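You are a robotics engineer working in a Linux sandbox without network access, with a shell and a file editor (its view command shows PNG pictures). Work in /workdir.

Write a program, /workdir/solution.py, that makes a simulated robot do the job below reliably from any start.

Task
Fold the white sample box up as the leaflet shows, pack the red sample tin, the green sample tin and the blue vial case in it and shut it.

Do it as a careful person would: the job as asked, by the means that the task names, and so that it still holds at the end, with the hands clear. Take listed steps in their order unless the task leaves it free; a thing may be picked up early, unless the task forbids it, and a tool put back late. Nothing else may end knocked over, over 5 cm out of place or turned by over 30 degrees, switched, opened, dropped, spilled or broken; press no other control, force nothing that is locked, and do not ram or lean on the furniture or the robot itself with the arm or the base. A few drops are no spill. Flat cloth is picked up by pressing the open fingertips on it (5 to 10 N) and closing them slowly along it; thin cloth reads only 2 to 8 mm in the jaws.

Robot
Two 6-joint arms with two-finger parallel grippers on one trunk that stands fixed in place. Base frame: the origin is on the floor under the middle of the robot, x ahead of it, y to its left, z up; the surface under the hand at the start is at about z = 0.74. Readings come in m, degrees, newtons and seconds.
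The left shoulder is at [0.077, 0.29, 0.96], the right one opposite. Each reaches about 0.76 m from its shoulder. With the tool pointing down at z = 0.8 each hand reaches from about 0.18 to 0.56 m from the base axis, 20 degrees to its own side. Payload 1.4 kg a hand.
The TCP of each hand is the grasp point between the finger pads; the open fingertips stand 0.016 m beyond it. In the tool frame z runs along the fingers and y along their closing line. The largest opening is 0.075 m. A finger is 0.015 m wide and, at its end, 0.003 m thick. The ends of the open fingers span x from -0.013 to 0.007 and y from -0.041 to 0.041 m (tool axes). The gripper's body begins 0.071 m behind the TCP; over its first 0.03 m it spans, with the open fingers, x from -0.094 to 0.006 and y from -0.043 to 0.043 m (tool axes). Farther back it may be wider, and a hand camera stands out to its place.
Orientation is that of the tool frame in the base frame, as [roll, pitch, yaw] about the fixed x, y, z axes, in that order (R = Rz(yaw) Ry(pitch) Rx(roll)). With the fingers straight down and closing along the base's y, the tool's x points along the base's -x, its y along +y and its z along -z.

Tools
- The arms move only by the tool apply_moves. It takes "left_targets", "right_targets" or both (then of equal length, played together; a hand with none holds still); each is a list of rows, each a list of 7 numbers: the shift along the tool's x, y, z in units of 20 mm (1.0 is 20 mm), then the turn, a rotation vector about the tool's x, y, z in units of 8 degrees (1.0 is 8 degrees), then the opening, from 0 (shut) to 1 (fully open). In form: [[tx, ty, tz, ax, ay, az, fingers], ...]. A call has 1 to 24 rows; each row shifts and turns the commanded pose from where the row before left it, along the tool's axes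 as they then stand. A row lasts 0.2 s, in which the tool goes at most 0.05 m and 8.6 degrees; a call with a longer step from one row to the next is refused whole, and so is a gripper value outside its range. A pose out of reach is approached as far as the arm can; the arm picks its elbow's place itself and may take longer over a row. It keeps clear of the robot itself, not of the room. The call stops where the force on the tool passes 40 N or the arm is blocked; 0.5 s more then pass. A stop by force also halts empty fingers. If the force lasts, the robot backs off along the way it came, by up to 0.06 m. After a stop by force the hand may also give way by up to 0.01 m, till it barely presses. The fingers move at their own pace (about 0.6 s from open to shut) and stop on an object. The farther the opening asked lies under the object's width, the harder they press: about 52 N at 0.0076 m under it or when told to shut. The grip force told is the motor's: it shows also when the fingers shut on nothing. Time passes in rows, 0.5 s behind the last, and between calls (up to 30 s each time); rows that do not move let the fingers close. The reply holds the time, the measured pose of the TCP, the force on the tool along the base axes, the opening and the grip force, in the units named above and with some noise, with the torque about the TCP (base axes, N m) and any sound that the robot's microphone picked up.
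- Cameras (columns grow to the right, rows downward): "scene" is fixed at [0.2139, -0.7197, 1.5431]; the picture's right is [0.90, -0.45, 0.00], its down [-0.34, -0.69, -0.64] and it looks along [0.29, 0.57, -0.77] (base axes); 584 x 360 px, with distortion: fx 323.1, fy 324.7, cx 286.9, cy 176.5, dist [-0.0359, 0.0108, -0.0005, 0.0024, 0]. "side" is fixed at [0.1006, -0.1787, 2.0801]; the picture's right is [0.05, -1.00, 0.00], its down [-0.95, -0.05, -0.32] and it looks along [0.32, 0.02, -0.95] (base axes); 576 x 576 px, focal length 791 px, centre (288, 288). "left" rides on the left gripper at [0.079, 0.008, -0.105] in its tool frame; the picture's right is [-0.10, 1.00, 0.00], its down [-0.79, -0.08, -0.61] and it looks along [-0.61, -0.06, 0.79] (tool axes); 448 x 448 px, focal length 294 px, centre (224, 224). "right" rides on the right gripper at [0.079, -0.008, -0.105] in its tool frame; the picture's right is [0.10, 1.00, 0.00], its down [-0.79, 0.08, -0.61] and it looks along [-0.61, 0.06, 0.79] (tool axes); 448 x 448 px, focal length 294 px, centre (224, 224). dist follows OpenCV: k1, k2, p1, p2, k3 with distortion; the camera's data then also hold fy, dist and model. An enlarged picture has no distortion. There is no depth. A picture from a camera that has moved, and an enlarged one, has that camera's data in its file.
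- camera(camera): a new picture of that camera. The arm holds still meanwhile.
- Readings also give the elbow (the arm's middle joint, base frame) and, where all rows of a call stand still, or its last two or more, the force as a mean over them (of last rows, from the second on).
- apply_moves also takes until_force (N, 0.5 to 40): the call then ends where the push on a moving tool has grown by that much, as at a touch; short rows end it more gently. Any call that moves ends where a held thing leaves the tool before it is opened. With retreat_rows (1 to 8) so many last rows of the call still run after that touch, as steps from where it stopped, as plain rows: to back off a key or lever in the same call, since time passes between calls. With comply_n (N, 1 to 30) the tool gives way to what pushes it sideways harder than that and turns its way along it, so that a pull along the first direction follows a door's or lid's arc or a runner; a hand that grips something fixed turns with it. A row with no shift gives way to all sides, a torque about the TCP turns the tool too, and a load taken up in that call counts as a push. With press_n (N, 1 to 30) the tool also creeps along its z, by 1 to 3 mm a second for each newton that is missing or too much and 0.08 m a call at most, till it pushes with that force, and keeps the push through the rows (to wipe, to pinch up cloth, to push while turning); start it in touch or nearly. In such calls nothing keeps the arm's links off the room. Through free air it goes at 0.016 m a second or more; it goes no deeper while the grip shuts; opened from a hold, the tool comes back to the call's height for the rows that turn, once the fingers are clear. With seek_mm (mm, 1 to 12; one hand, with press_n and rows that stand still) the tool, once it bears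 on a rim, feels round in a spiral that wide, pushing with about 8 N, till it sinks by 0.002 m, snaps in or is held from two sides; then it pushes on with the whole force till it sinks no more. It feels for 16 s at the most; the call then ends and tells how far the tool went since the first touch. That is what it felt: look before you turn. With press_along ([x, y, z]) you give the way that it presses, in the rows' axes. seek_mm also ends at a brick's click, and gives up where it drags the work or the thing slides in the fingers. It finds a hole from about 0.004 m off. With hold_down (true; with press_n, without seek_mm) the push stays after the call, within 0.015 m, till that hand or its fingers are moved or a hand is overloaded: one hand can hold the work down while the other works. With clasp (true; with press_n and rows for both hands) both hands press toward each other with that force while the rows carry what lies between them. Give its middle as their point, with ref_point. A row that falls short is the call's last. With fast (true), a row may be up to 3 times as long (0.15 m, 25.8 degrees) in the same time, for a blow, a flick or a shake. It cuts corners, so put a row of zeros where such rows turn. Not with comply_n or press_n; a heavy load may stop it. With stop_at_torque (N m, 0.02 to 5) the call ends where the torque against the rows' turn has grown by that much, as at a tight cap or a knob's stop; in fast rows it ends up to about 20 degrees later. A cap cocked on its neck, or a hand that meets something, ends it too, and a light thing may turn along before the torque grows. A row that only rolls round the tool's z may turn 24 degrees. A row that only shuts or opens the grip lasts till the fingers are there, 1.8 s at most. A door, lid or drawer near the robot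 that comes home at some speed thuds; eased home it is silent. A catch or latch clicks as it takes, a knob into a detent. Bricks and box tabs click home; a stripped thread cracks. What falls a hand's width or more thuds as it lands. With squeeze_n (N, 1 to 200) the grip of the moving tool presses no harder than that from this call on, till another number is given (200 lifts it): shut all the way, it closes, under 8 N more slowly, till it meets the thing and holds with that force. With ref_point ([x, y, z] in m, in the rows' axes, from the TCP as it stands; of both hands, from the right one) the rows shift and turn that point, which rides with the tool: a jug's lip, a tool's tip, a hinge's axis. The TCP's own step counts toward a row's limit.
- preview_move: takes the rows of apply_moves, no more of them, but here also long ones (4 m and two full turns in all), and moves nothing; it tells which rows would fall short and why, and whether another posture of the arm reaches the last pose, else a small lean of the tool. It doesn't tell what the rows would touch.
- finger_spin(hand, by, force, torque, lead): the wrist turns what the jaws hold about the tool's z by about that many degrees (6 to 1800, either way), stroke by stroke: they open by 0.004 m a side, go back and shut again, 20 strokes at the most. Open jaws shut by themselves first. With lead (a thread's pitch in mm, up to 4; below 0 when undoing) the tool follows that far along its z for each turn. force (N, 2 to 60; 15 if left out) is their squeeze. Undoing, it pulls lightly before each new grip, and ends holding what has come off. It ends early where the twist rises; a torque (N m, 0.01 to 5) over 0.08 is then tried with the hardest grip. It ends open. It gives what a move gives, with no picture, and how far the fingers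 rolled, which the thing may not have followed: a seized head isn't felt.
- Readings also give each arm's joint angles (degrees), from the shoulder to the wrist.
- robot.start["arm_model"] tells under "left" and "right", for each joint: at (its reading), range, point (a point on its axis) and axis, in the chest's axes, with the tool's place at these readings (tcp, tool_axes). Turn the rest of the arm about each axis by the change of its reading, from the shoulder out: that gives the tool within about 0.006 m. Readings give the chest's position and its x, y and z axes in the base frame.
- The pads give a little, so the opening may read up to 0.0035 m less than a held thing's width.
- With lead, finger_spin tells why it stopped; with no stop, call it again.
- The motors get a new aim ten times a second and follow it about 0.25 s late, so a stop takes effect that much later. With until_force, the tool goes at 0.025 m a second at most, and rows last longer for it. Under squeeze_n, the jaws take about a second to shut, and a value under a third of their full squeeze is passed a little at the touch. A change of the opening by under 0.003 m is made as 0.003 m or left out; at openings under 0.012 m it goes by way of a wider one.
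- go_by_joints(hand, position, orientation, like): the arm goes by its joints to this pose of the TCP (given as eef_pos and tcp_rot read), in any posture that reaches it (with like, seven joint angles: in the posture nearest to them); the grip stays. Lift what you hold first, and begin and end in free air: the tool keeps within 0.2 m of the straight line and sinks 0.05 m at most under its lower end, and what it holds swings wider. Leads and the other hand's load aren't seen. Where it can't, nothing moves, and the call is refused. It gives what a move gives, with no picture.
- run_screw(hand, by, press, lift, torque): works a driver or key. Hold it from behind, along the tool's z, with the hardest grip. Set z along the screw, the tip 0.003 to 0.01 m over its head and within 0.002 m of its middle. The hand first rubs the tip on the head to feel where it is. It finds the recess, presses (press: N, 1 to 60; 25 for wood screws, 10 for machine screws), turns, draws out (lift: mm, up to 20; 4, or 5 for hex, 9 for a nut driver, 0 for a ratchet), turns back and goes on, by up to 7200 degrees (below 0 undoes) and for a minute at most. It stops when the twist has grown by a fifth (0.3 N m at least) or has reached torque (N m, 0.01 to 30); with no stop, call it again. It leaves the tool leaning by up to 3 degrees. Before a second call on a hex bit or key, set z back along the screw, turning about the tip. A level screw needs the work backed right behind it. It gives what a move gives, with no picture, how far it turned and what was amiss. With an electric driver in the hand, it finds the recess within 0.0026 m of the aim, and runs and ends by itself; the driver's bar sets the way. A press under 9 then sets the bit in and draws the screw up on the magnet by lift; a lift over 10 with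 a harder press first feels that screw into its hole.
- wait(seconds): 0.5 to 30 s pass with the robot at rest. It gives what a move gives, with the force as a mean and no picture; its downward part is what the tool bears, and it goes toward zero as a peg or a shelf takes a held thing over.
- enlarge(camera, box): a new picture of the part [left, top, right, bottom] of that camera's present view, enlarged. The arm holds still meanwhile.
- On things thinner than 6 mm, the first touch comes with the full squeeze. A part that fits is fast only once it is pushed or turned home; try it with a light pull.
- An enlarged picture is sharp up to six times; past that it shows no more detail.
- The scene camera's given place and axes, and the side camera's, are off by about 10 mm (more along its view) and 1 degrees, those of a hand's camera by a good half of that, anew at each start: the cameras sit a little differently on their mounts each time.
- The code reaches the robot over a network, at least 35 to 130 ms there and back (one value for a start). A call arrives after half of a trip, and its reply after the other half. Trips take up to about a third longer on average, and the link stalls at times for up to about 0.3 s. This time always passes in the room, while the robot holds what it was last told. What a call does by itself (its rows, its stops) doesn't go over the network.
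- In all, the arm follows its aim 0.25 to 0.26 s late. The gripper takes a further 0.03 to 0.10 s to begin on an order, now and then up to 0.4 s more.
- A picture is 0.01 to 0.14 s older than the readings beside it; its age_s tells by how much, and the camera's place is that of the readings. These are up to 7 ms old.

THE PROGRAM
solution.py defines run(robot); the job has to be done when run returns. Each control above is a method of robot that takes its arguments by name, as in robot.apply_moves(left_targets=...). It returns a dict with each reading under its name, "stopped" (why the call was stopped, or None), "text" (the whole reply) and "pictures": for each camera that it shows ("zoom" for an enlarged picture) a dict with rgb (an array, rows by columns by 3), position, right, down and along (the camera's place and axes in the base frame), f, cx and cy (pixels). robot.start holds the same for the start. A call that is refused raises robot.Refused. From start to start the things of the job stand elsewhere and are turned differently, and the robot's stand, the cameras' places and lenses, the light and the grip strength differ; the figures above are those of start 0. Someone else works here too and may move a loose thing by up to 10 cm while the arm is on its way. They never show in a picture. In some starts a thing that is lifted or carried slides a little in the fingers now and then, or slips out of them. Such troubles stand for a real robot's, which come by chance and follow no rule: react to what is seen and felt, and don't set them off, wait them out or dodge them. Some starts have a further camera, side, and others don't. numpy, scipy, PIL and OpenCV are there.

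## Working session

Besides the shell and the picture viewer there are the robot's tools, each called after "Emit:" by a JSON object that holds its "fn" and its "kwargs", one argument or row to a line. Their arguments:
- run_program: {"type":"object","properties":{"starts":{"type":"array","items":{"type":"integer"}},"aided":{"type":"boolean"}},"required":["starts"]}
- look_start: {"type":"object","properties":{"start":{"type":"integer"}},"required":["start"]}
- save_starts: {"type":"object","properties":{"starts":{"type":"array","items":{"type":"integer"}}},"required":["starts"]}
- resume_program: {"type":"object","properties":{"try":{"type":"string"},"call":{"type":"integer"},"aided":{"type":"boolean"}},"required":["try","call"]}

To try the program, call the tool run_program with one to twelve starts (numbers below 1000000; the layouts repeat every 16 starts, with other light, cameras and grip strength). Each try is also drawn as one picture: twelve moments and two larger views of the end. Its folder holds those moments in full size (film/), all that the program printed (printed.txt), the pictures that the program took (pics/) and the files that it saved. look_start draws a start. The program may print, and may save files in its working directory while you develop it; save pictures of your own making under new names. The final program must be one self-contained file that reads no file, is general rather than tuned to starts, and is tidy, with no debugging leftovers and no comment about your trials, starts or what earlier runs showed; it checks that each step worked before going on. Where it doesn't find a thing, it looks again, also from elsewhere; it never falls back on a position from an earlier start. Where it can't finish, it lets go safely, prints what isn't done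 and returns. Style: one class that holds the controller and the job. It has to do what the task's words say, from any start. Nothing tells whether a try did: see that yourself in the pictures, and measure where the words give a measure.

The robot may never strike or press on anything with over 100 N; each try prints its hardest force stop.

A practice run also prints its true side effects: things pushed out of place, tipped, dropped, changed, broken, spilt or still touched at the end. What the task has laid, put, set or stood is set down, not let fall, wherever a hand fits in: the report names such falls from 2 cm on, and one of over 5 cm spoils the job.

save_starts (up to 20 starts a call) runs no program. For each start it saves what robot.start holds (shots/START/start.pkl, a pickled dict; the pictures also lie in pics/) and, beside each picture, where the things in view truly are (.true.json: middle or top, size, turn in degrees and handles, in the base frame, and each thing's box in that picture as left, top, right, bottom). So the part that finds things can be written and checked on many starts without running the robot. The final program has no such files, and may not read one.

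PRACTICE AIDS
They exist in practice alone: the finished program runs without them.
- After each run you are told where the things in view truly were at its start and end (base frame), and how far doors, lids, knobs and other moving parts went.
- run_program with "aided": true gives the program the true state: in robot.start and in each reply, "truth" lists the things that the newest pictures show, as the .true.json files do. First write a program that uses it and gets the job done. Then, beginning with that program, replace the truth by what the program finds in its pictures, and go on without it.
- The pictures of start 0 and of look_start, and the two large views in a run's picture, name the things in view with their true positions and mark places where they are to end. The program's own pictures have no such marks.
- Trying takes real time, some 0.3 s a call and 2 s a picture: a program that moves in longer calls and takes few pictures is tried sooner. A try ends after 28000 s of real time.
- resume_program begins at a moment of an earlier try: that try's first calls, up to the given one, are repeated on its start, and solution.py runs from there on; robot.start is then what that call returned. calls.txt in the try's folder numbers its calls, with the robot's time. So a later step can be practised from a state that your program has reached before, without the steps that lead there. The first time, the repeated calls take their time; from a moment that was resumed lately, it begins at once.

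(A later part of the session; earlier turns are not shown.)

```bash
cd /workdir; ls; wc -l src/*.py; cat mk.sh
```

```text
cal.pkl
dev.py
exp
kin.py
last.sh
layouts.npy
lib0.py
lib1.py
mk.sh
mont.py
off.py
old
pics
runs
shots
solution.py
src
start0
v
vis.py
  212 src/a_geom.py
  134 src/b_vision.py
  269 src/c_ctl.py
  184 src/d_fold.py
   72 src/x_dbg.py
  871 total
#!/bin/bash
# mk.sh exp.py [mark.pkl] : library + debug layer + experiment (+ saved state for resume_program) -> solution.py
cd /workdir; cat src/[a-h]_*.py src/x_dbg.py $1 > solution.py
[ -n "$2" ] && python3 -c "
import base64,zlib,pickle;b=open('$2','rb').read();print('SAVED=%r'%base64.b64encode(zlib.compress(b)));import sys;print('resume at call',pickle.loads(b)['n'],file=sys.stderr)" >> solution.py
python3 -c "import ast;ast.parse(open('/workdir/solution.py').read())"
```

```bash
cd /workdir; cat src/a_geom.py src/b_vision.py
```

```text
"""Folds the sample box, packs the two tins and the vial case in it and shuts it.

All work is planned in the box's frame, in millimetres and degrees: X across the box (away from
the robot), Y toward the front wall, Z up from the table. The arms' readings are several degrees
off, so each hand is calibrated on the way by fitting a model of the box to its camera's pictures.
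"""
from types import SimpleNamespace as Record

import cv2
import numpy as np
from scipy.ndimage import map_coordinates
from scipy.spatial.transform import Rotation

LEFT, RIGHT = 'left', 'right'


def vec(*values):
    return np.array(values, float)


def rot(vector):
    """Matrix of a rotation vector in degrees."""
    return cv2.Rodrigues(np.radians(np.array(vector, float)))[0]


def rotvec(matrix):
    """Rotation vector of a matrix, in degrees."""
    return np.degrees(Rotation.from_matrix(matrix).as_rotvec())


def rx(angle):
    return rot((angle, 0, 0))


def ry(angle):
    return rot((0, angle, 0))


def rz(angle):
    return rot((0, 0, angle))


def sin(angle):
    return np.sin(np.radians(angle))


def cos(angle):
    return np.cos(np.radians(angle))


def norm(vector):
    return float(np.linalg.norm(vector))


# ---------------------------------------------------------------- the arms

JOINTS = [0, 1, 3, 4, 5, 6]                     # the third of the seven readings is no joint
DEAD_BAND = vec(.33, 1.1, .75, .62, .65, .65)   # lag of each joint by friction, degrees
STIFFNESS = np.radians(vec(80, 80, 80, 10, 10, 10))  # of each joint's servo, N m a degree
TIP = vec(0, 0, 16)                             # the fingers' end, from the TCP
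FULL_OPENING = 75.
DOWN = np.diag([-1., 1, -1])
UP = vec(0, 0, 1)


def tool(yaw=0, lean=0, toward=0):
    """Tool turned by yaw about the vertical, its fingers leant to point toward an azimuth."""
    return rz(toward) @ ry(-lean) @ rz(yaw - toward) @ DOWN


def push(x=0, y=0, z=0, at=(0, 0, 0)):
    """The load (N and N m) of a force that the hand exerts at an offset from the fingers' end."""
    return np.r_[x, y, z, np.cross(at, (x, y, z)) / 1000]


def landing(place, load):
    """Stations that bring the fingers down gently on a place and then build up a load."""
    return [place + 8 * UP, place + 3 * UP, place, *((None, None, None, load * part) for part in (.06, .12, .2, 1))]


def make_chain(model, chest):
    axes = np.array(model['axis'])[JOINTS]
    return Record(at=np.array(model['at'])[JOINTS], range=np.array(model['range'])[JOINTS].T,
                  points=(np.array(model['point'])[JOINTS] + chest) * 1000,
                  axes=axes / np.linalg.norm(axes, axis=1)[:, None],
                  tcp=(np.array(model['tcp']) + chest) * 1000,
                  turn=Rotation.from_matrix(np.array(model['tool_axes']).T).as_matrix())


def forward(chain, q):
    """TCP, tool axes, Jacobian (mm and degrees per degree) and the joints' places."""
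    turn, shift, points, axes = np.eye(3), np.zeros(3), np.zeros((6, 3)), np.zeros((6, 3))
    for i, angle in enumerate(q - chain.at):
        points[i], axes[i] = turn @ chain.points[i] + shift, turn @ chain.axes[i]
        turn = turn @ rot(chain.axes[i] * angle)
        shift = points[i] - turn @ chain.points[i]
    tcp = turn @ chain.tcp + shift
    return tcp, turn @ chain.turn, np.vstack([np.radians(np.cross(axes, tcp - points)).T, axes.T]), points


def inverse(chain, tcp, turn, q, slack=0):
    """Joint angles near q for a pose, and by how many millimetres they miss it."""
    weight = vec(1, 1, 1, 3, 3, 3)
    for _ in range(40):
        place, axes, jacobian, _ = forward(chain, q)
        error = np.r_[tcp - place, rotvec(turn @ axes.T)] * weight
        if np.abs(error).max() < .01:
            break
        jacobian = jacobian * weight[:, None]
        step = np.linalg.solve(jacobian.T @ jacobian + .02 * np.eye(6), jacobian.T @ error)
        q = np.clip(q + step * min(1, 10 / np.abs(step).max()), chain.range[0] - slack, chain.range[1] + slack)
    return q, norm(error)


def gravity_torques(chain, q):
    """Rough weight torque on each joint (N m); the joints' flex and play follow it."""
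    tcp, turn, jacobian, points = forward(chain, q)
    masses = [(1, 1.3, points[1:3].mean(0)), (2, 1., points[2:4].mean(0)), (3, .45, points[3:5].mean(0)),
              (4, .4, points[5]), (5, .6, tcp + turn @ vec(-40, 0, -90))]
    return np.array([sum(np.cross(place - points[j], vec(0, 0, -.00981 * mass)) @ jacobian[3:, j]
                         for link, mass, place in masses if link >= j) for j in range(6)])


# ---------------------------------------------------------------- the box

CARD = 3.


def set_angle(peak):
    """The angle that a crease keeps after it was held at peak for some seconds."""
    return max(.62 * peak - 6, min(peak, 6))


def mirrored(half):
    return half + [(-x, y) for x, y in half[::-1]]


def make_panels():
    """Each panel of the flat blank: parent, hinge point, hinge axis, outline, the outline's creases."""
    panels = {
        'base': (None, (0, 0), (1, 0), mirrored([(86.5, -81.6), (86.5, 81.6)]), (0, 1, 2, 3)),
        'front': ('base', (0, 81.6), (1, 0), mirrored([(86.4, 81.6), (87.9, 86.5), (87.9, 130.6)]), (0, 2, 4, 5)),
        'top': ('front', (0, 130.6), (1, 0), mirrored([(83.5, 130.6), (83.5, 137.5)]), (1, 3)),
        'inner': ('top', (0, 137.5), (1, 0), mirrored([(83.5, 137.5), (80.6, 183.9), (65.1, 183.9), (63.1, 186.9),
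                                                       (32.2, 186.9), (30, 183.9)]), (2, 4, 6, 8, 11)),
        'back': ('base', (0, -81.6), (-1, 0), mirrored([(86.3, -130.6), (86.3, -81.6)]), (1, 3)),
        'lid': ('back', (0, -130.6), (-1, 0), mirrored([(82.3, -283.2), (82.3, -130.6)]), (0, 1, 2, 3)),
        'flap': ('lid', (0, -283.2), (-1, 0), mirrored([(65, -323.3), (76.9, -283.2)]), (1,))}
    pairs = {
        'side': ('base', (86.5, 0), (0, -1), [(86.5, -78.2), (135.8, -78.2), (135.8, 78.2), (86.5, 78.2)], (0, 2, 3)),
        'front ear': ('side', (0, 78.2), (1, 0),
                      [(90, 78.2), (133.7, 78.2), (133.7, 117.8), (123.5, 137.8), (90, 137.8)], (0,)),
        'back ear': ('side', (0, -78.2), (-1, 0),
                     [(90, -78.2), (90, -134.3), (123.4, -134.3), (133.7, -114.5), (133.7, -78.2)], (4,)),
        'wing': ('lid', (82.3, 0), (0, -1), [(82.3, -137.4), (82.3, -276.4), (122.9, -260.2), (122.9, -182),
                                             (114.7, -165.4), (106.6, -152.9), (97.3, -143.2), (89.6, -138.4)], (0,))}
    for name, (parent, hinge, axis, outline, creases) in pairs.items():
        for sign, which in ((1, 'far '), (-1, 'near ')):
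            panels[which + name] = (which + parent if parent == 'side' else parent, (sign * hinge[0], hinge[1]),
                                    (axis[0], sign * axis[1]), [(sign * x, y) for x, y in outline], creases)
    return panels


PANELS = make_panels()
NAMES = list(PANELS)
SLOTS = [[(s * 29.6, 72.5), (s * 65.8, 72.5), (s * 65.8, 77), (s * 29.6, 77)] for s in (1, -1)]
HULLS = {name: cv2.convexHull(np.array(panel[3], np.float32))[:, 0].astype(float) for name, panel in PANELS.items()}


# The panels that are lifted from the table: where on the crease, which way they lie from it, and how far.
CREASES = {'far side': ((86.5, -45), 0, 49.3), 'near side': ((-86.5, -35), 180, 49.3), 'inner': ((-5, 137.5), 90, 46.4),
           'far wing': ((82.3, -222), 0, 40.6), 'near wing': ((-82.3, -222), 180, 40.6), 'flap': ((0, -283.2), -90, 40.1)}


def panel_frames(folds):
    """For each panel the turn and shift that take its flat coordinates to the box's."""
    frames = {'base': (np.eye(3), np.zeros(3))}
    for name in NAMES[1:]:
        parent, hinge, axis = PANELS[name][:3]
        turn, shift = frames[parent]
        hinge, fold = vec(*hinge, CARD / 2), rot(vec(*axis, 0) * folds.get(name, 0))
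        frames[name] = turn @ fold, shift + turn @ (hinge - fold @ hinge)
    return frames


def winding(outline):
    edges = np.roll(outline, -1, 0) - outline
    return edges, np.sign(np.sum(outline[:, 0] * edges[:, 1] - outline[:, 1] * edges[:, 0]))


def make_samples(gap=4.):
    """Points on the cut edges: panel, x, y, tangent, normal into the card."""
    samples = []
    for k, name in enumerate(NAMES):
        loops = [(*PANELS[name][3:], 1)] + [(slot, (), -1) for slot in SLOTS if name == 'base']
        for outline, creases, sense in loops:
            outline = np.array(outline, float)
            edges, sign = winding(outline)
            for i, edge in enumerate(edges):
                count, along = max(1, round(norm(edge) / gap)), edge / norm(edge)
                samples += [(k, *(outline[i] + edge * (j + .5) / count), *along, *(along[::-1] * (-1, 1) * sign * sense))
                            for j in range(count) if i not in creases]
    return np.array(samples)


SAMPLES = make_samples()


def inside(hull, points):
    edges, sign = winding(hull)
    offsets = points[:, None] - hull
    return (sign * (edges[:, 0] * offsets[..., 1] - edges[:, 1] * offsets[..., 0]) > 0).all(1)


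# ---------------------------------------------------------------- pictures

def make_view(picture):
    rgb = np.asarray(picture['rgb'])
    gray = cv2.GaussianBlur(rgb.astype(np.float32).mean(2), (0, 0), .7)
    white = np.percentile(gray, 96)
    dark = cv2.morphologyEx((gray < .33 * white).astype(np.uint8), cv2.MORPH_OPEN, np.ones((9, 9), np.uint8))
    return Record(rgb=rgb, gray=gray, white=white, dark=cv2.dilate(dark, np.ones((7, 7), np.uint8)),
                  size=vec(*gray.shape[::-1]), eye=np.array(picture['position']) * 1000,
                  turn=Rotation.from_matrix(np.array([picture[k] for k in ('right', 'down', 'along')]).T).as_matrix(),
                  focal=vec(picture['f'], picture.get('fy', picture['f'])),
                  centre=vec(picture['cx'], picture['cy']) - .5, dist=picture.get('dist'))


def project(view, points):
    """Pixels of points that are given in the camera's frame."""
    flat = points[..., :2] / np.maximum(points[..., 2:], 1)
    if view.dist is not None:
        k1, k2, p1, p2, k3 = view.dist
        x, y = flat[..., 0], flat[..., 1]
        r = np.minimum(x * x + y * y, 2)
        scale = 1 + r * (k1 + r * (k2 + r * k3))
        flat = np.stack([x * scale + 2 * p1 * x * y + p2 * (r + 2 * x * x),
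                         y * scale + p1 * (r + 2 * y * y) + 2 * p2 * x * y], -1)
    return flat * view.focal + view.centre


def sample(image, pixels, order=1):
    return map_coordinates(image, [pixels[..., 1], pixels[..., 0]], order=order, mode='nearest')


def find_eye(view, mount, opening):
    """The hand camera's true place in the tool's frame, from where it sees the open fingertips."""
    tips = vec((4.5, -opening / 2 - 2, 15), (4.5, opening / 2 + 2, 15))
    expected = project(view, (tips - mount.eye) @ mount.turn)
    across = (expected[1] - expected[0]) / norm(expected[1] - expected[0])
    down, grid, rays = vec(-across[1], across[0]), np.arange(-45, 45, .25), []
    for pixel in expected:
        patch = sample(view.rgb.astype(np.float32).mean(2),
                       pixel + grid[None, :, None] * across + grid[:, None, None] * down, 3)
        dark, light = np.percentile(patch[-80:], 8), np.median(patch[:200])
        count, labels, stats, _ = cv2.connectedComponentsWithStats((patch < (dark + light) / 2).astype(np.uint8))
        fingers = [i for i in range(1, count) if stats[i, 1] > 0 and stats[i, 1] + stats[i, 3] == len(grid)]
        if not fingers or light < 2.2 * dark:
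            return None
        finger = max(fingers, key=lambda i: stats[i, 4])
        top = stats[finger, 1]
        column = np.nonzero(labels[top:top + 4] == finger)[1].mean()
        ray = mount.turn @ np.r_[(pixel + (grid[0] + column / 4) * across + grid[top] * down - view.centre) / view.focal, 1]
        rays.append(np.eye(3) - np.outer(ray, ray) / (ray @ ray))
    eye = np.linalg.solve(sum(rays), sum(ray @ tip for ray, tip in zip(rays, tips)))
    return eye if norm(rays[0] @ (eye - tips[0])) < .9 and norm(eye - mount.eye) < 24 else None


def edge_points(frames, eye, index, face=None):
    """Edge samples on the card's face that looks at the eye: points, tangents, inward normals, face, face normals."""
    samples = SAMPLES[index]
    panel = samples[:, 0].astype(int)
    turns, shifts = (np.array([frames[name][i] for name in NAMES])[panel] for i in (0, 1))
    points, tangents, inward = (turns[..., 0] * samples[:, i, None] + turns[..., 1] * samples[:, i + 1, None]
                                for i in (1, 3, 5))
    normals = turns[..., 2]
    points = points + shifts + CARD / 2 * normals
    if face is None:
        face = np.sign(((eye - points) * normals).sum(1))
    return points + CARD / 2 * face[:, None] * normals, tangents, inward, face, normals


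def hidden(frames, eye, points, owner):
    covered = np.zeros(len(points), bool)
    for k, name in enumerate(NAMES):
        turn, shift = frames[name]
        origin, local = (eye - shift) @ turn - (0, 0, CARD / 2), (points - shift) @ turn - (0, 0, CARD / 2)
        behind = np.flatnonzero((local[:, 2] * origin[2] < 0) & (owner != k))
        local = local[behind]
        crossing = local + (origin - local) * (local[:, 2] / (local[:, 2] - origin[2]))[:, None]
        covered[behind[inside(HULLS[name], crossing[:, :2])]] = True
    return covered


def match_edges(view, frames, turn, eye, reach):
    """Finds the picture's edge beside each edge sample that a camera (turn, eye in the box's frame) should see."""
    index = np.arange(len(SAMPLES))
    points, tangents, inward, face, normals = edge_points(frames, eye, index)
    local, rays = (points - eye) @ turn, eye - points
    pixels = project(view, local)
    shown = ((local[:, 2] > 30) & (pixels > 3).all(1) & (pixels < view.size - 4).all(1)
             & (np.abs((rays * normals).sum(1)) > .12 * np.linalg.norm(rays, axis=1)))
    shown[shown] = ~hidden(frames, eye, points[shown], SAMPLES[shown, 0])
    index, tangents, inward, face, pixels, local = (a[shown] for a in (index, tangents, inward, face, pixels, local))
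    along = project(view, local + tangents @ turn) - pixels
    along /= np.linalg.norm(along, axis=1)[:, None] + 1e-9
    outward = along[:, ::-1] * (1, -1)
    outward *= -np.sign(((project(view, local + inward @ turn) - pixels) * outward).sum(1))[:, None]
    steps = np.arange(-reach - 3, reach + 3.1)
    line = pixels[:, None] + steps[:, None] * outward[:, None]
    profile = sum(sample(view.gray, line + side * along[:, None]) for side in (-1.5, 0, 1.5)) / 3 / view.white
    fall = profile[:, :-2] - profile[:, 2:]
    middle, line, steps = fall[:, 2:-2], line[:, 3:-3], steps[3:-3]
    peaks = ((middle >= fall[:, 1:-3]) & (middle > fall[:, 3:-1]) & (middle > .05) & (profile[:, :-6] > .45)
             & (sample(view.dark, line, 0) == 0) & (line > 2).all(2) & (line < view.size - 3).all(2))
    score = np.where(peaks, np.minimum(middle, .15) * np.exp(-.7 * (steps / reach) ** 2), 0)
    rows, best = np.arange(len(index)), score.argmax(1)
    before, peak, after = (fall[rows, best + i] for i in (1, 2, 3))
    offset = steps[best] + np.clip(.5 * (before - after) / np.minimum(before - 2 * peak + after, -1e-6), -.5, .5)
    hit = score[rows, best] > 0
    return Record(index=index[hit], face=face[hit], normal=outward[hit], pixels=(pixels + offset[:, None] * outward)[hit],
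                  shown=index[sample(view.dark, pixels, 0) == 0], expected=pixels)


def fit_edges(view, model, size, reaches, guess=None):
    """Fits model(x) = (folds, camera turn, eye) to a picture; x has a standard normal prior."""
    x = np.zeros(size) if guess is None else guess
    for reach in reaches:
        folds, turn, eye = model(x)
        found = match_edges(view, panel_frames(folds), turn, eye, reach)

        def misfit(at):
            folds, turn, eye = model(at)
            points = edge_points(panel_frames(folds), eye, found.index, found.face)[0]
            return ((project(view, (points - eye) @ turn) - found.pixels) * found.normal).sum(1)

        error, step = misfit(x), np.zeros(size)
        jacobian = np.array([(misfit(x + nudge * 1e-3) - error) * 1e3 for nudge in np.eye(size)]).T
        for scale in np.geomspace(reach, max(reach / 5, .7), 6):
            weight = 1 / (1 + ((error + jacobian @ step) / scale) ** 2) ** 2 / max(1.5, reach / 2) ** 2
            information = jacobian.T @ (jacobian * weight[:, None]) + np.eye(size)
            step = -np.linalg.solve(information, jacobian.T @ (weight * error) + x)
        x = x + step
    fitting = found.index[np.abs(error + jacobian @ step) < 1.2]
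    return Record(x=x, cov=np.linalg.inv(information), fitting=fitting, shown=found.shown, found=found,
                  score=len(fitting) - 1.5 * x @ x)
```

```bash
cd /workdir; cat src/c_ctl.py
```

```text
# ---------------------------------------------------------------- the controller and the job

# Each arm's error in the joints, true less read, as five terms a joint: zero offset, flex, drag by friction,
# play, and a rest that fades with the posture. The estimate holds the box's x, y, z and yaw before them.
ERROR_MEAN = np.r_[np.zeros(12), np.full(6, -.12), np.zeros(12)]
ERROR_SPREAD = np.r_[1.5, 2.5, 3, 3, 2.5, 2, .01, .08, .2, .8, .7, .1, np.full(6, .07),
                     .01, .01, .01, .3, .5, .7, .2, .15, .2, .3, .35, .3]
USUAL_TORQUES = vec(0, 10.5, 4.8, .3, 0, 0)
MOST_STRAIN = 85.   # a command much farther from the hand than this counts as a blocked arm


class Unfinished(Exception):
    """The job can't go on."""


class Mishap(Exception):
    """A step went wrong; it may be tried again."""


class BoxJob:
    def __init__(self, robot):
        self.robot, self.state = robot, robot.start
        self.mean = np.r_[0, 0, 740, 0, ERROR_MEAN, ERROR_MEAN]
        self.cov = np.diag(np.r_[15, 15, 3, 2, ERROR_SPREAD, ERROR_SPREAD] ** 2)
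        self.folds = {name: 0. for name in NAMES[1:]}
        self.arms = {}
        for k, hand in enumerate((LEFT, RIGHT)):
            chain = make_chain(robot.start['arm_model'][hand], vec(*robot.start['chest position']))
            self.arms[hand] = Record(chain=chain, terms=slice(4 + 30 * k, 34 + 30 * k), drag=np.zeros(6),
                                     seen_at=chain.at, mount=None, eye=None, opening=FULL_OPENING)
            self.find_mount(hand, make_view(robot.start['pictures'][hand]))
        for hand in self.arms:
            self.take_over(hand)

    # ------------------------------------------------------------ readings

    def call(self, control, **arguments):
        reply = getattr(self.robot, control)(**arguments)
        if 'left_eef_pos' in reply:
            self.state = reply
        return reply

    def read_pose(self, hand):
        return (vec(*self.state[hand + '_eef_pos']) * 1000,
                Rotation.from_euler('xyz', self.state[hand + '_tcp_rot'], degrees=True).as_matrix())

    def width(self, hand):
        return self.state[hand + '_width'] * 1000

    def grip(self, hand):
        return self.state[hand + '_grip_force']

    def read_joints(self, hand):
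        return inverse(self.arms[hand].chain, *self.read_pose(hand), vec(*self.state[hand + '_joint angles'])[JOINTS], 5)[0]

    def error_terms(self, arm, q):
        """The matrix that takes an arm's part of the estimate to its joints' errors at the angles q."""
        torques = gravity_torques(arm.chain, q)
        terms = np.ones(6), torques - USUAL_TORQUES, arm.drag, np.tanh(torques / .05), np.full(6, self.likeness(arm, q))
        return np.hstack([np.diag(term) for term in terms])

    @staticmethod
    def likeness(arm, q):
        return np.exp(-norm((q - arm.seen_at) * (1, 1, 1, 1, 1, .4)) / 60)

    def box_frame(self, mean=None):
        mean = self.mean if mean is None else mean
        return mean[:3], rz(mean[3])

    def to_box(self, place, turn):
        origin, axes = self.box_frame()
        return (place - origin) @ axes, axes.T @ turn

    def to_base(self, place, turn):
        origin, axes = self.box_frame()
        return origin + axes @ place, axes @ turn

    def true_pose(self, hand, q=None):
        """Where the fingers' end is taken to be, in the base frame."""
        arm = self.arms[hand]
        q = self.read_joints(hand) if q is None else q
        tcp, turn = forward(arm.chain, q + self.error_terms(arm, q) @ self.mean[arm.terms])[:2]
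        return tcp + turn @ TIP, turn

    def tip(self, hand):
        """Where the fingers' end is taken to be, in the box's frame."""
        return self.to_box(*self.true_pose(hand))

    # ------------------------------------------------------------ motion

    def resync(self, hand):
        """Takes the measured pose as the commanded one, as the robot does after a stop."""
        arm = self.arms[hand]
        arm.command, arm.q = self.read_pose(hand), self.read_joints(hand)
        arm.drag, arm.load, arm.strain = np.zeros(6), push(), np.zeros(6)

    def take_over(self, hand):
        """Sets the robot's commanded pose to a known one: that which the hand has now, in free air."""
        self.resync(hand)
        self.call('go_by_joints', hand=hand, position=self.state[hand + '_eef_pos'],
                  orientation=self.state[hand + '_tcp_rot'], like=self.state[hand + '_joint angles'])

    def aim(self, hand):
        """The pose that the hand was last sent to, in the box's frame, its opening and its load."""
        arm = self.arms[hand]
        return (*self.to_box(*self.true_pose(hand, arm.q)), arm.opening, arm.load)

    def command_for(self, arm, place, turn, load):
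        """The pose to command so that the fingers' end truly comes to a pose in the box's frame and exerts a load."""
        place, turn = self.to_base(place, turn)
        error = self.error_terms(arm, arm.q) @ self.mean[arm.terms]
        q, miss = inverse(arm.chain, place - turn @ TIP, turn, arm.q + error, 8)
        force, torque = load.reshape(2, 3) @ self.box_frame()[1].T
        jacobian = forward(arm.chain, q)[2]
        strain = (np.degrees(jacobian[:3]).T @ force / 1000
                  + jacobian[3:].T @ (torque + np.cross(turn @ TIP, force) / 1000)) / STIFFNESS
        strain *= MOST_STRAIN / max(norm(jacobian[:3] @ strain), MOST_STRAIN)
        q = q - self.error_terms(arm, q - error) @ self.mean[arm.terms]
        if miss > 3 or (q < arm.chain.range[0] - 1).any() or (q > arm.chain.range[1] + 1).any():
            raise Mishap(f'a pose is out of reach {np.round(q)} {miss:.0f}')
        change = q - arm.q + .1 * (strain - arm.strain)
        arm.load, arm.strain = load, strain
        arm.drag, arm.q = np.clip(arm.drag + np.sign(change) * np.maximum(np.abs(change) - .02, 0) / .08, -1, 1), q
        return forward(arm.chain, np.clip(q + strain + DEAD_BAND * arm.drag, *arm.chain.range))[:2]

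    def leeway(self, hand, *stations):
        """By how many degrees the joints stay within their ranges at the worst of these stations."""
        arm, least = self.arms[hand], np.inf
        for station in stations:
            place, turn = self.to_base(*station[:2])
            q, miss = inverse(arm.chain, place - turn @ TIP, turn, arm.chain.at, 30)
            q = q - self.error_terms(arm, q) @ self.mean[arm.terms]
            least = min(least, (q - arm.chain.range[0]).min(), (arm.chain.range[1] - q).min(), q[2] / 2 - 14, 40 - 40 * miss)
        return least

    def move(self, paths, step=25, swing=6, rest=0, **options):
        """Takes each hand through its stations (place, turn, opening, load; None keeps one); both pass theirs together."""
        before = {hand: Record(**vars(arm)) for hand, arm in self.arms.items()}
        try:
            rows = self.plan(paths, step, swing, rest)
        except Mishap:
            for hand, arm in before.items():
                vars(self.arms[hand]).update(vars(arm))
            raise
        heard = ''
        for first in range(0, len(next(iter(rows.values()))), 24):
            reply = self.call('apply_moves', **{hand + '_targets': rows[hand][first:first + 24] for hand in rows}, **options)
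            trouble = reply['stopped'] or next((f'{key}: {reply[key]}' for key in reply if 'out of reach' in key), None)
            if trouble:
                for hand in rows:
                    self.resync(hand)
                raise Mishap(f'a move was cut short ({trouble})')
            heard += reply['text']
        return heard

    def plan(self, paths, step, swing, rest):
        last = {hand: self.aim(hand) for hand in paths}
        rows = {hand: [] for hand in paths}
        for k in range(max(map(len, paths.values()))):
            legs = {}
            for hand, path in paths.items():
                station = path[k] if k < len(path) else ()
                station = (*(station if isinstance(station, tuple) else (station,)), None, None, None, None)
                goal = [old if new is None else new for old, new in zip(last[hand], station)]
                legs[hand], last[hand] = (last[hand], goal, rotvec(last[hand][1].T @ goal[1])), goal
            count = max(int(max(.1, norm(goal[0] - start[0]) / step, norm(turn) / swing, norm(goal[3][:3] - start[3][:3]) / 5) - .02) + 1
                        for start, goal, turn in legs.values())
            for part in np.arange(1, count + 1) / count:
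                poses = {hand: self.command_for(self.arms[hand], start[0] + (goal[0] - start[0]) * part,
                                                start[1] @ rot(turn * part), start[3] + (goal[3] - start[3]) * part)
                         for hand, (start, goal, turn) in legs.items()}
                self.add_rows(rows, poses, {hand: last[hand][2] for hand in paths})
        for _ in range(rest):
            self.add_rows(rows, {hand: self.arms[hand].command for hand in paths}, {hand: last[hand][2] for hand in paths})
        return rows

    def add_rows(self, rows, poses, openings):
        """Appends to each hand's rows as many as the longest way to these commanded poses needs."""
        ways = {hand: (place - self.arms[hand].command[0], rotvec(self.arms[hand].command[1].T @ turn))
                for hand, (place, turn) in poses.items()}
        count = max(int(max(norm(shift) / 49, norm(turn) / 8.5)) + 1 for shift, turn in ways.values())
        for hand, (shift, turn) in ways.items():
            arm = self.arms[hand]
            for k in range(count):
                axes = arm.command[1] @ rot(turn * k / count)
                rows[hand].append([*(shift @ axes / count / 20).tolist(), *(turn / count / 8).tolist(),
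                                   float(np.clip(openings[hand] / FULL_OPENING, 0, 1))])
            arm.command, arm.opening = poses[hand], openings[hand]

    def clench(self, hand, opening, squeeze=200):
        """Moves the fingers alone and waits till they are there."""
        self.arms[hand].opening = opening
        self.call('apply_moves', **{hand + '_targets': [[0.] * 6 + [opening / FULL_OPENING]]}, squeeze_n=squeeze)

    def travel(self, goals, height=85, rest=1):
        """Takes hands to (place, turn, opening) by way of a height at which they pass over the box."""
        paths = {}
        for hand, (place, turn, opening) in goals.items():
            start = self.aim(hand)[0]
            paths[hand] = [(vec(*start[:2], max(start[2], height)), None, None, push()),
                           (vec(*place[:2], max(place[2] + 15, height)), turn, opening), vec(*place) + 15 * UP,
                           vec(*place) + 6 * UP, vec(*place)]
        self.move(paths, step=35, swing=8.3, rest=rest)

    # ------------------------------------------------------------ calibration

    def loosen_box(self, shift, turn):
        """Tells the estimate that the box may have moved by about so much."""
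        self.cov[:4, :4] += np.diag(vec(shift, shift, 0, turn) ** 2)

    def find_mount(self, hand, view):
        """Notes where the hand's camera is said to sit and, once both open fingertips show, where it truly sits."""
        arm = self.arms[hand]
        if arm.mount is None:
            tcp, turn = self.read_pose(hand)
            arm.mount = Record(eye=(view.eye - tcp) @ turn, turn=turn.T @ view.turn)
        if arm.eye is None and self.state[hand + '_width'] > .07:
            arm.eye = find_eye(view, arm.mount, self.state[hand + '_width'] * 1000)

    def snap(self, hand):
        """A picture of a hand's camera, and the joint angles that the readings gave for it."""
        arm = self.arms[hand]
        view = make_view(self.call('camera', camera=hand)['pictures'][hand])
        self.find_mount(hand, view)
        turn = view.turn @ arm.mount.turn.T
        return view, inverse(arm.chain, view.eye - turn @ arm.mount.eye, turn, self.read_joints(hand), 5)[0]

    def look(self, hand, loose=None):
        """Fits the box to a hand's picture, and so mends the estimate and the loose folds (name: spread)."""
        arm, loose = self.arms[hand], loose or {}
        view, q = self.snap(hand)
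        if arm.eye is None:
            return None
        rest, kept = np.arange(arm.terms.stop - 6, arm.terms.stop), self.likeness(arm, q) * .9
        self.mean[rest] *= kept
        self.cov[rest] *= kept
        self.cov[:, rest] *= kept
        self.cov[rest, rest] += (1 - kept ** 2) * ERROR_SPREAD[-6:] ** 2
        arm.seen_at = q
        terms = self.error_terms(arm, q)
        tcp, turn, jacobian, _ = forward(arm.chain, q + terms @ self.mean[arm.terms])
        origin = self.mean[:3]
        # How the tool's pose about its TCP, as seen from the box, changes with the estimate.
        effect = np.zeros((6, len(self.mean)))
        effect[:, arm.terms], effect[:3, :3] = jacobian @ terms, -np.eye(3)
        effect[:, 3] = -np.r_[np.radians(np.cross((0, 0, 1), tcp - origin)), 0, 0, 1]
        spread = effect @ self.cov @ effect.T + np.diag(vec(.3, .3, .3, .1, .1, .1) ** 2)
        root = np.linalg.cholesky(spread)

        def model(x):
            change = root @ x[:6]
            axes = rot(change[3:]) @ turn
            eye, camera = self.to_box(tcp + change[:3] + axes @ arm.eye, axes @ arm.mount.turn)
            return {**self.folds, **{name: self.folds[name] + loose[name] * v for name, v in zip(loose, x[6:])}}, camera, eye

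        doubt = 2.5 * np.sqrt(np.trace(spread[:3, :3])) + 5 * np.sqrt(np.trace(spread[3:, 3:])) + 2 * max(loose.values(), default=0)
        reaches = [r for r in (70, 50, 30, 20, 14, 8) if r < doubt + 10]
        fit = max((fit_edges(view, model, 6 + len(loose), (*reaches[k:], 5, 3, 3)) for k in range(min(3, len(reaches)))),
                  key=lambda result: result.score)
        fit.view, fit.model = view, model
        fit.good = len(fit.fitting) > max(25, .5 * len(fit.shown))
        if fit.good:
            gain = self.cov @ effect.T @ np.linalg.inv(root).T
            self.folds = model(fit.x)[0]
            self.mean = self.mean + gain @ fit.x[:6]
            self.cov = self.cov - gain @ (np.eye(6) - fit.cov[:6, :6]) @ gain.T
        return fit
```

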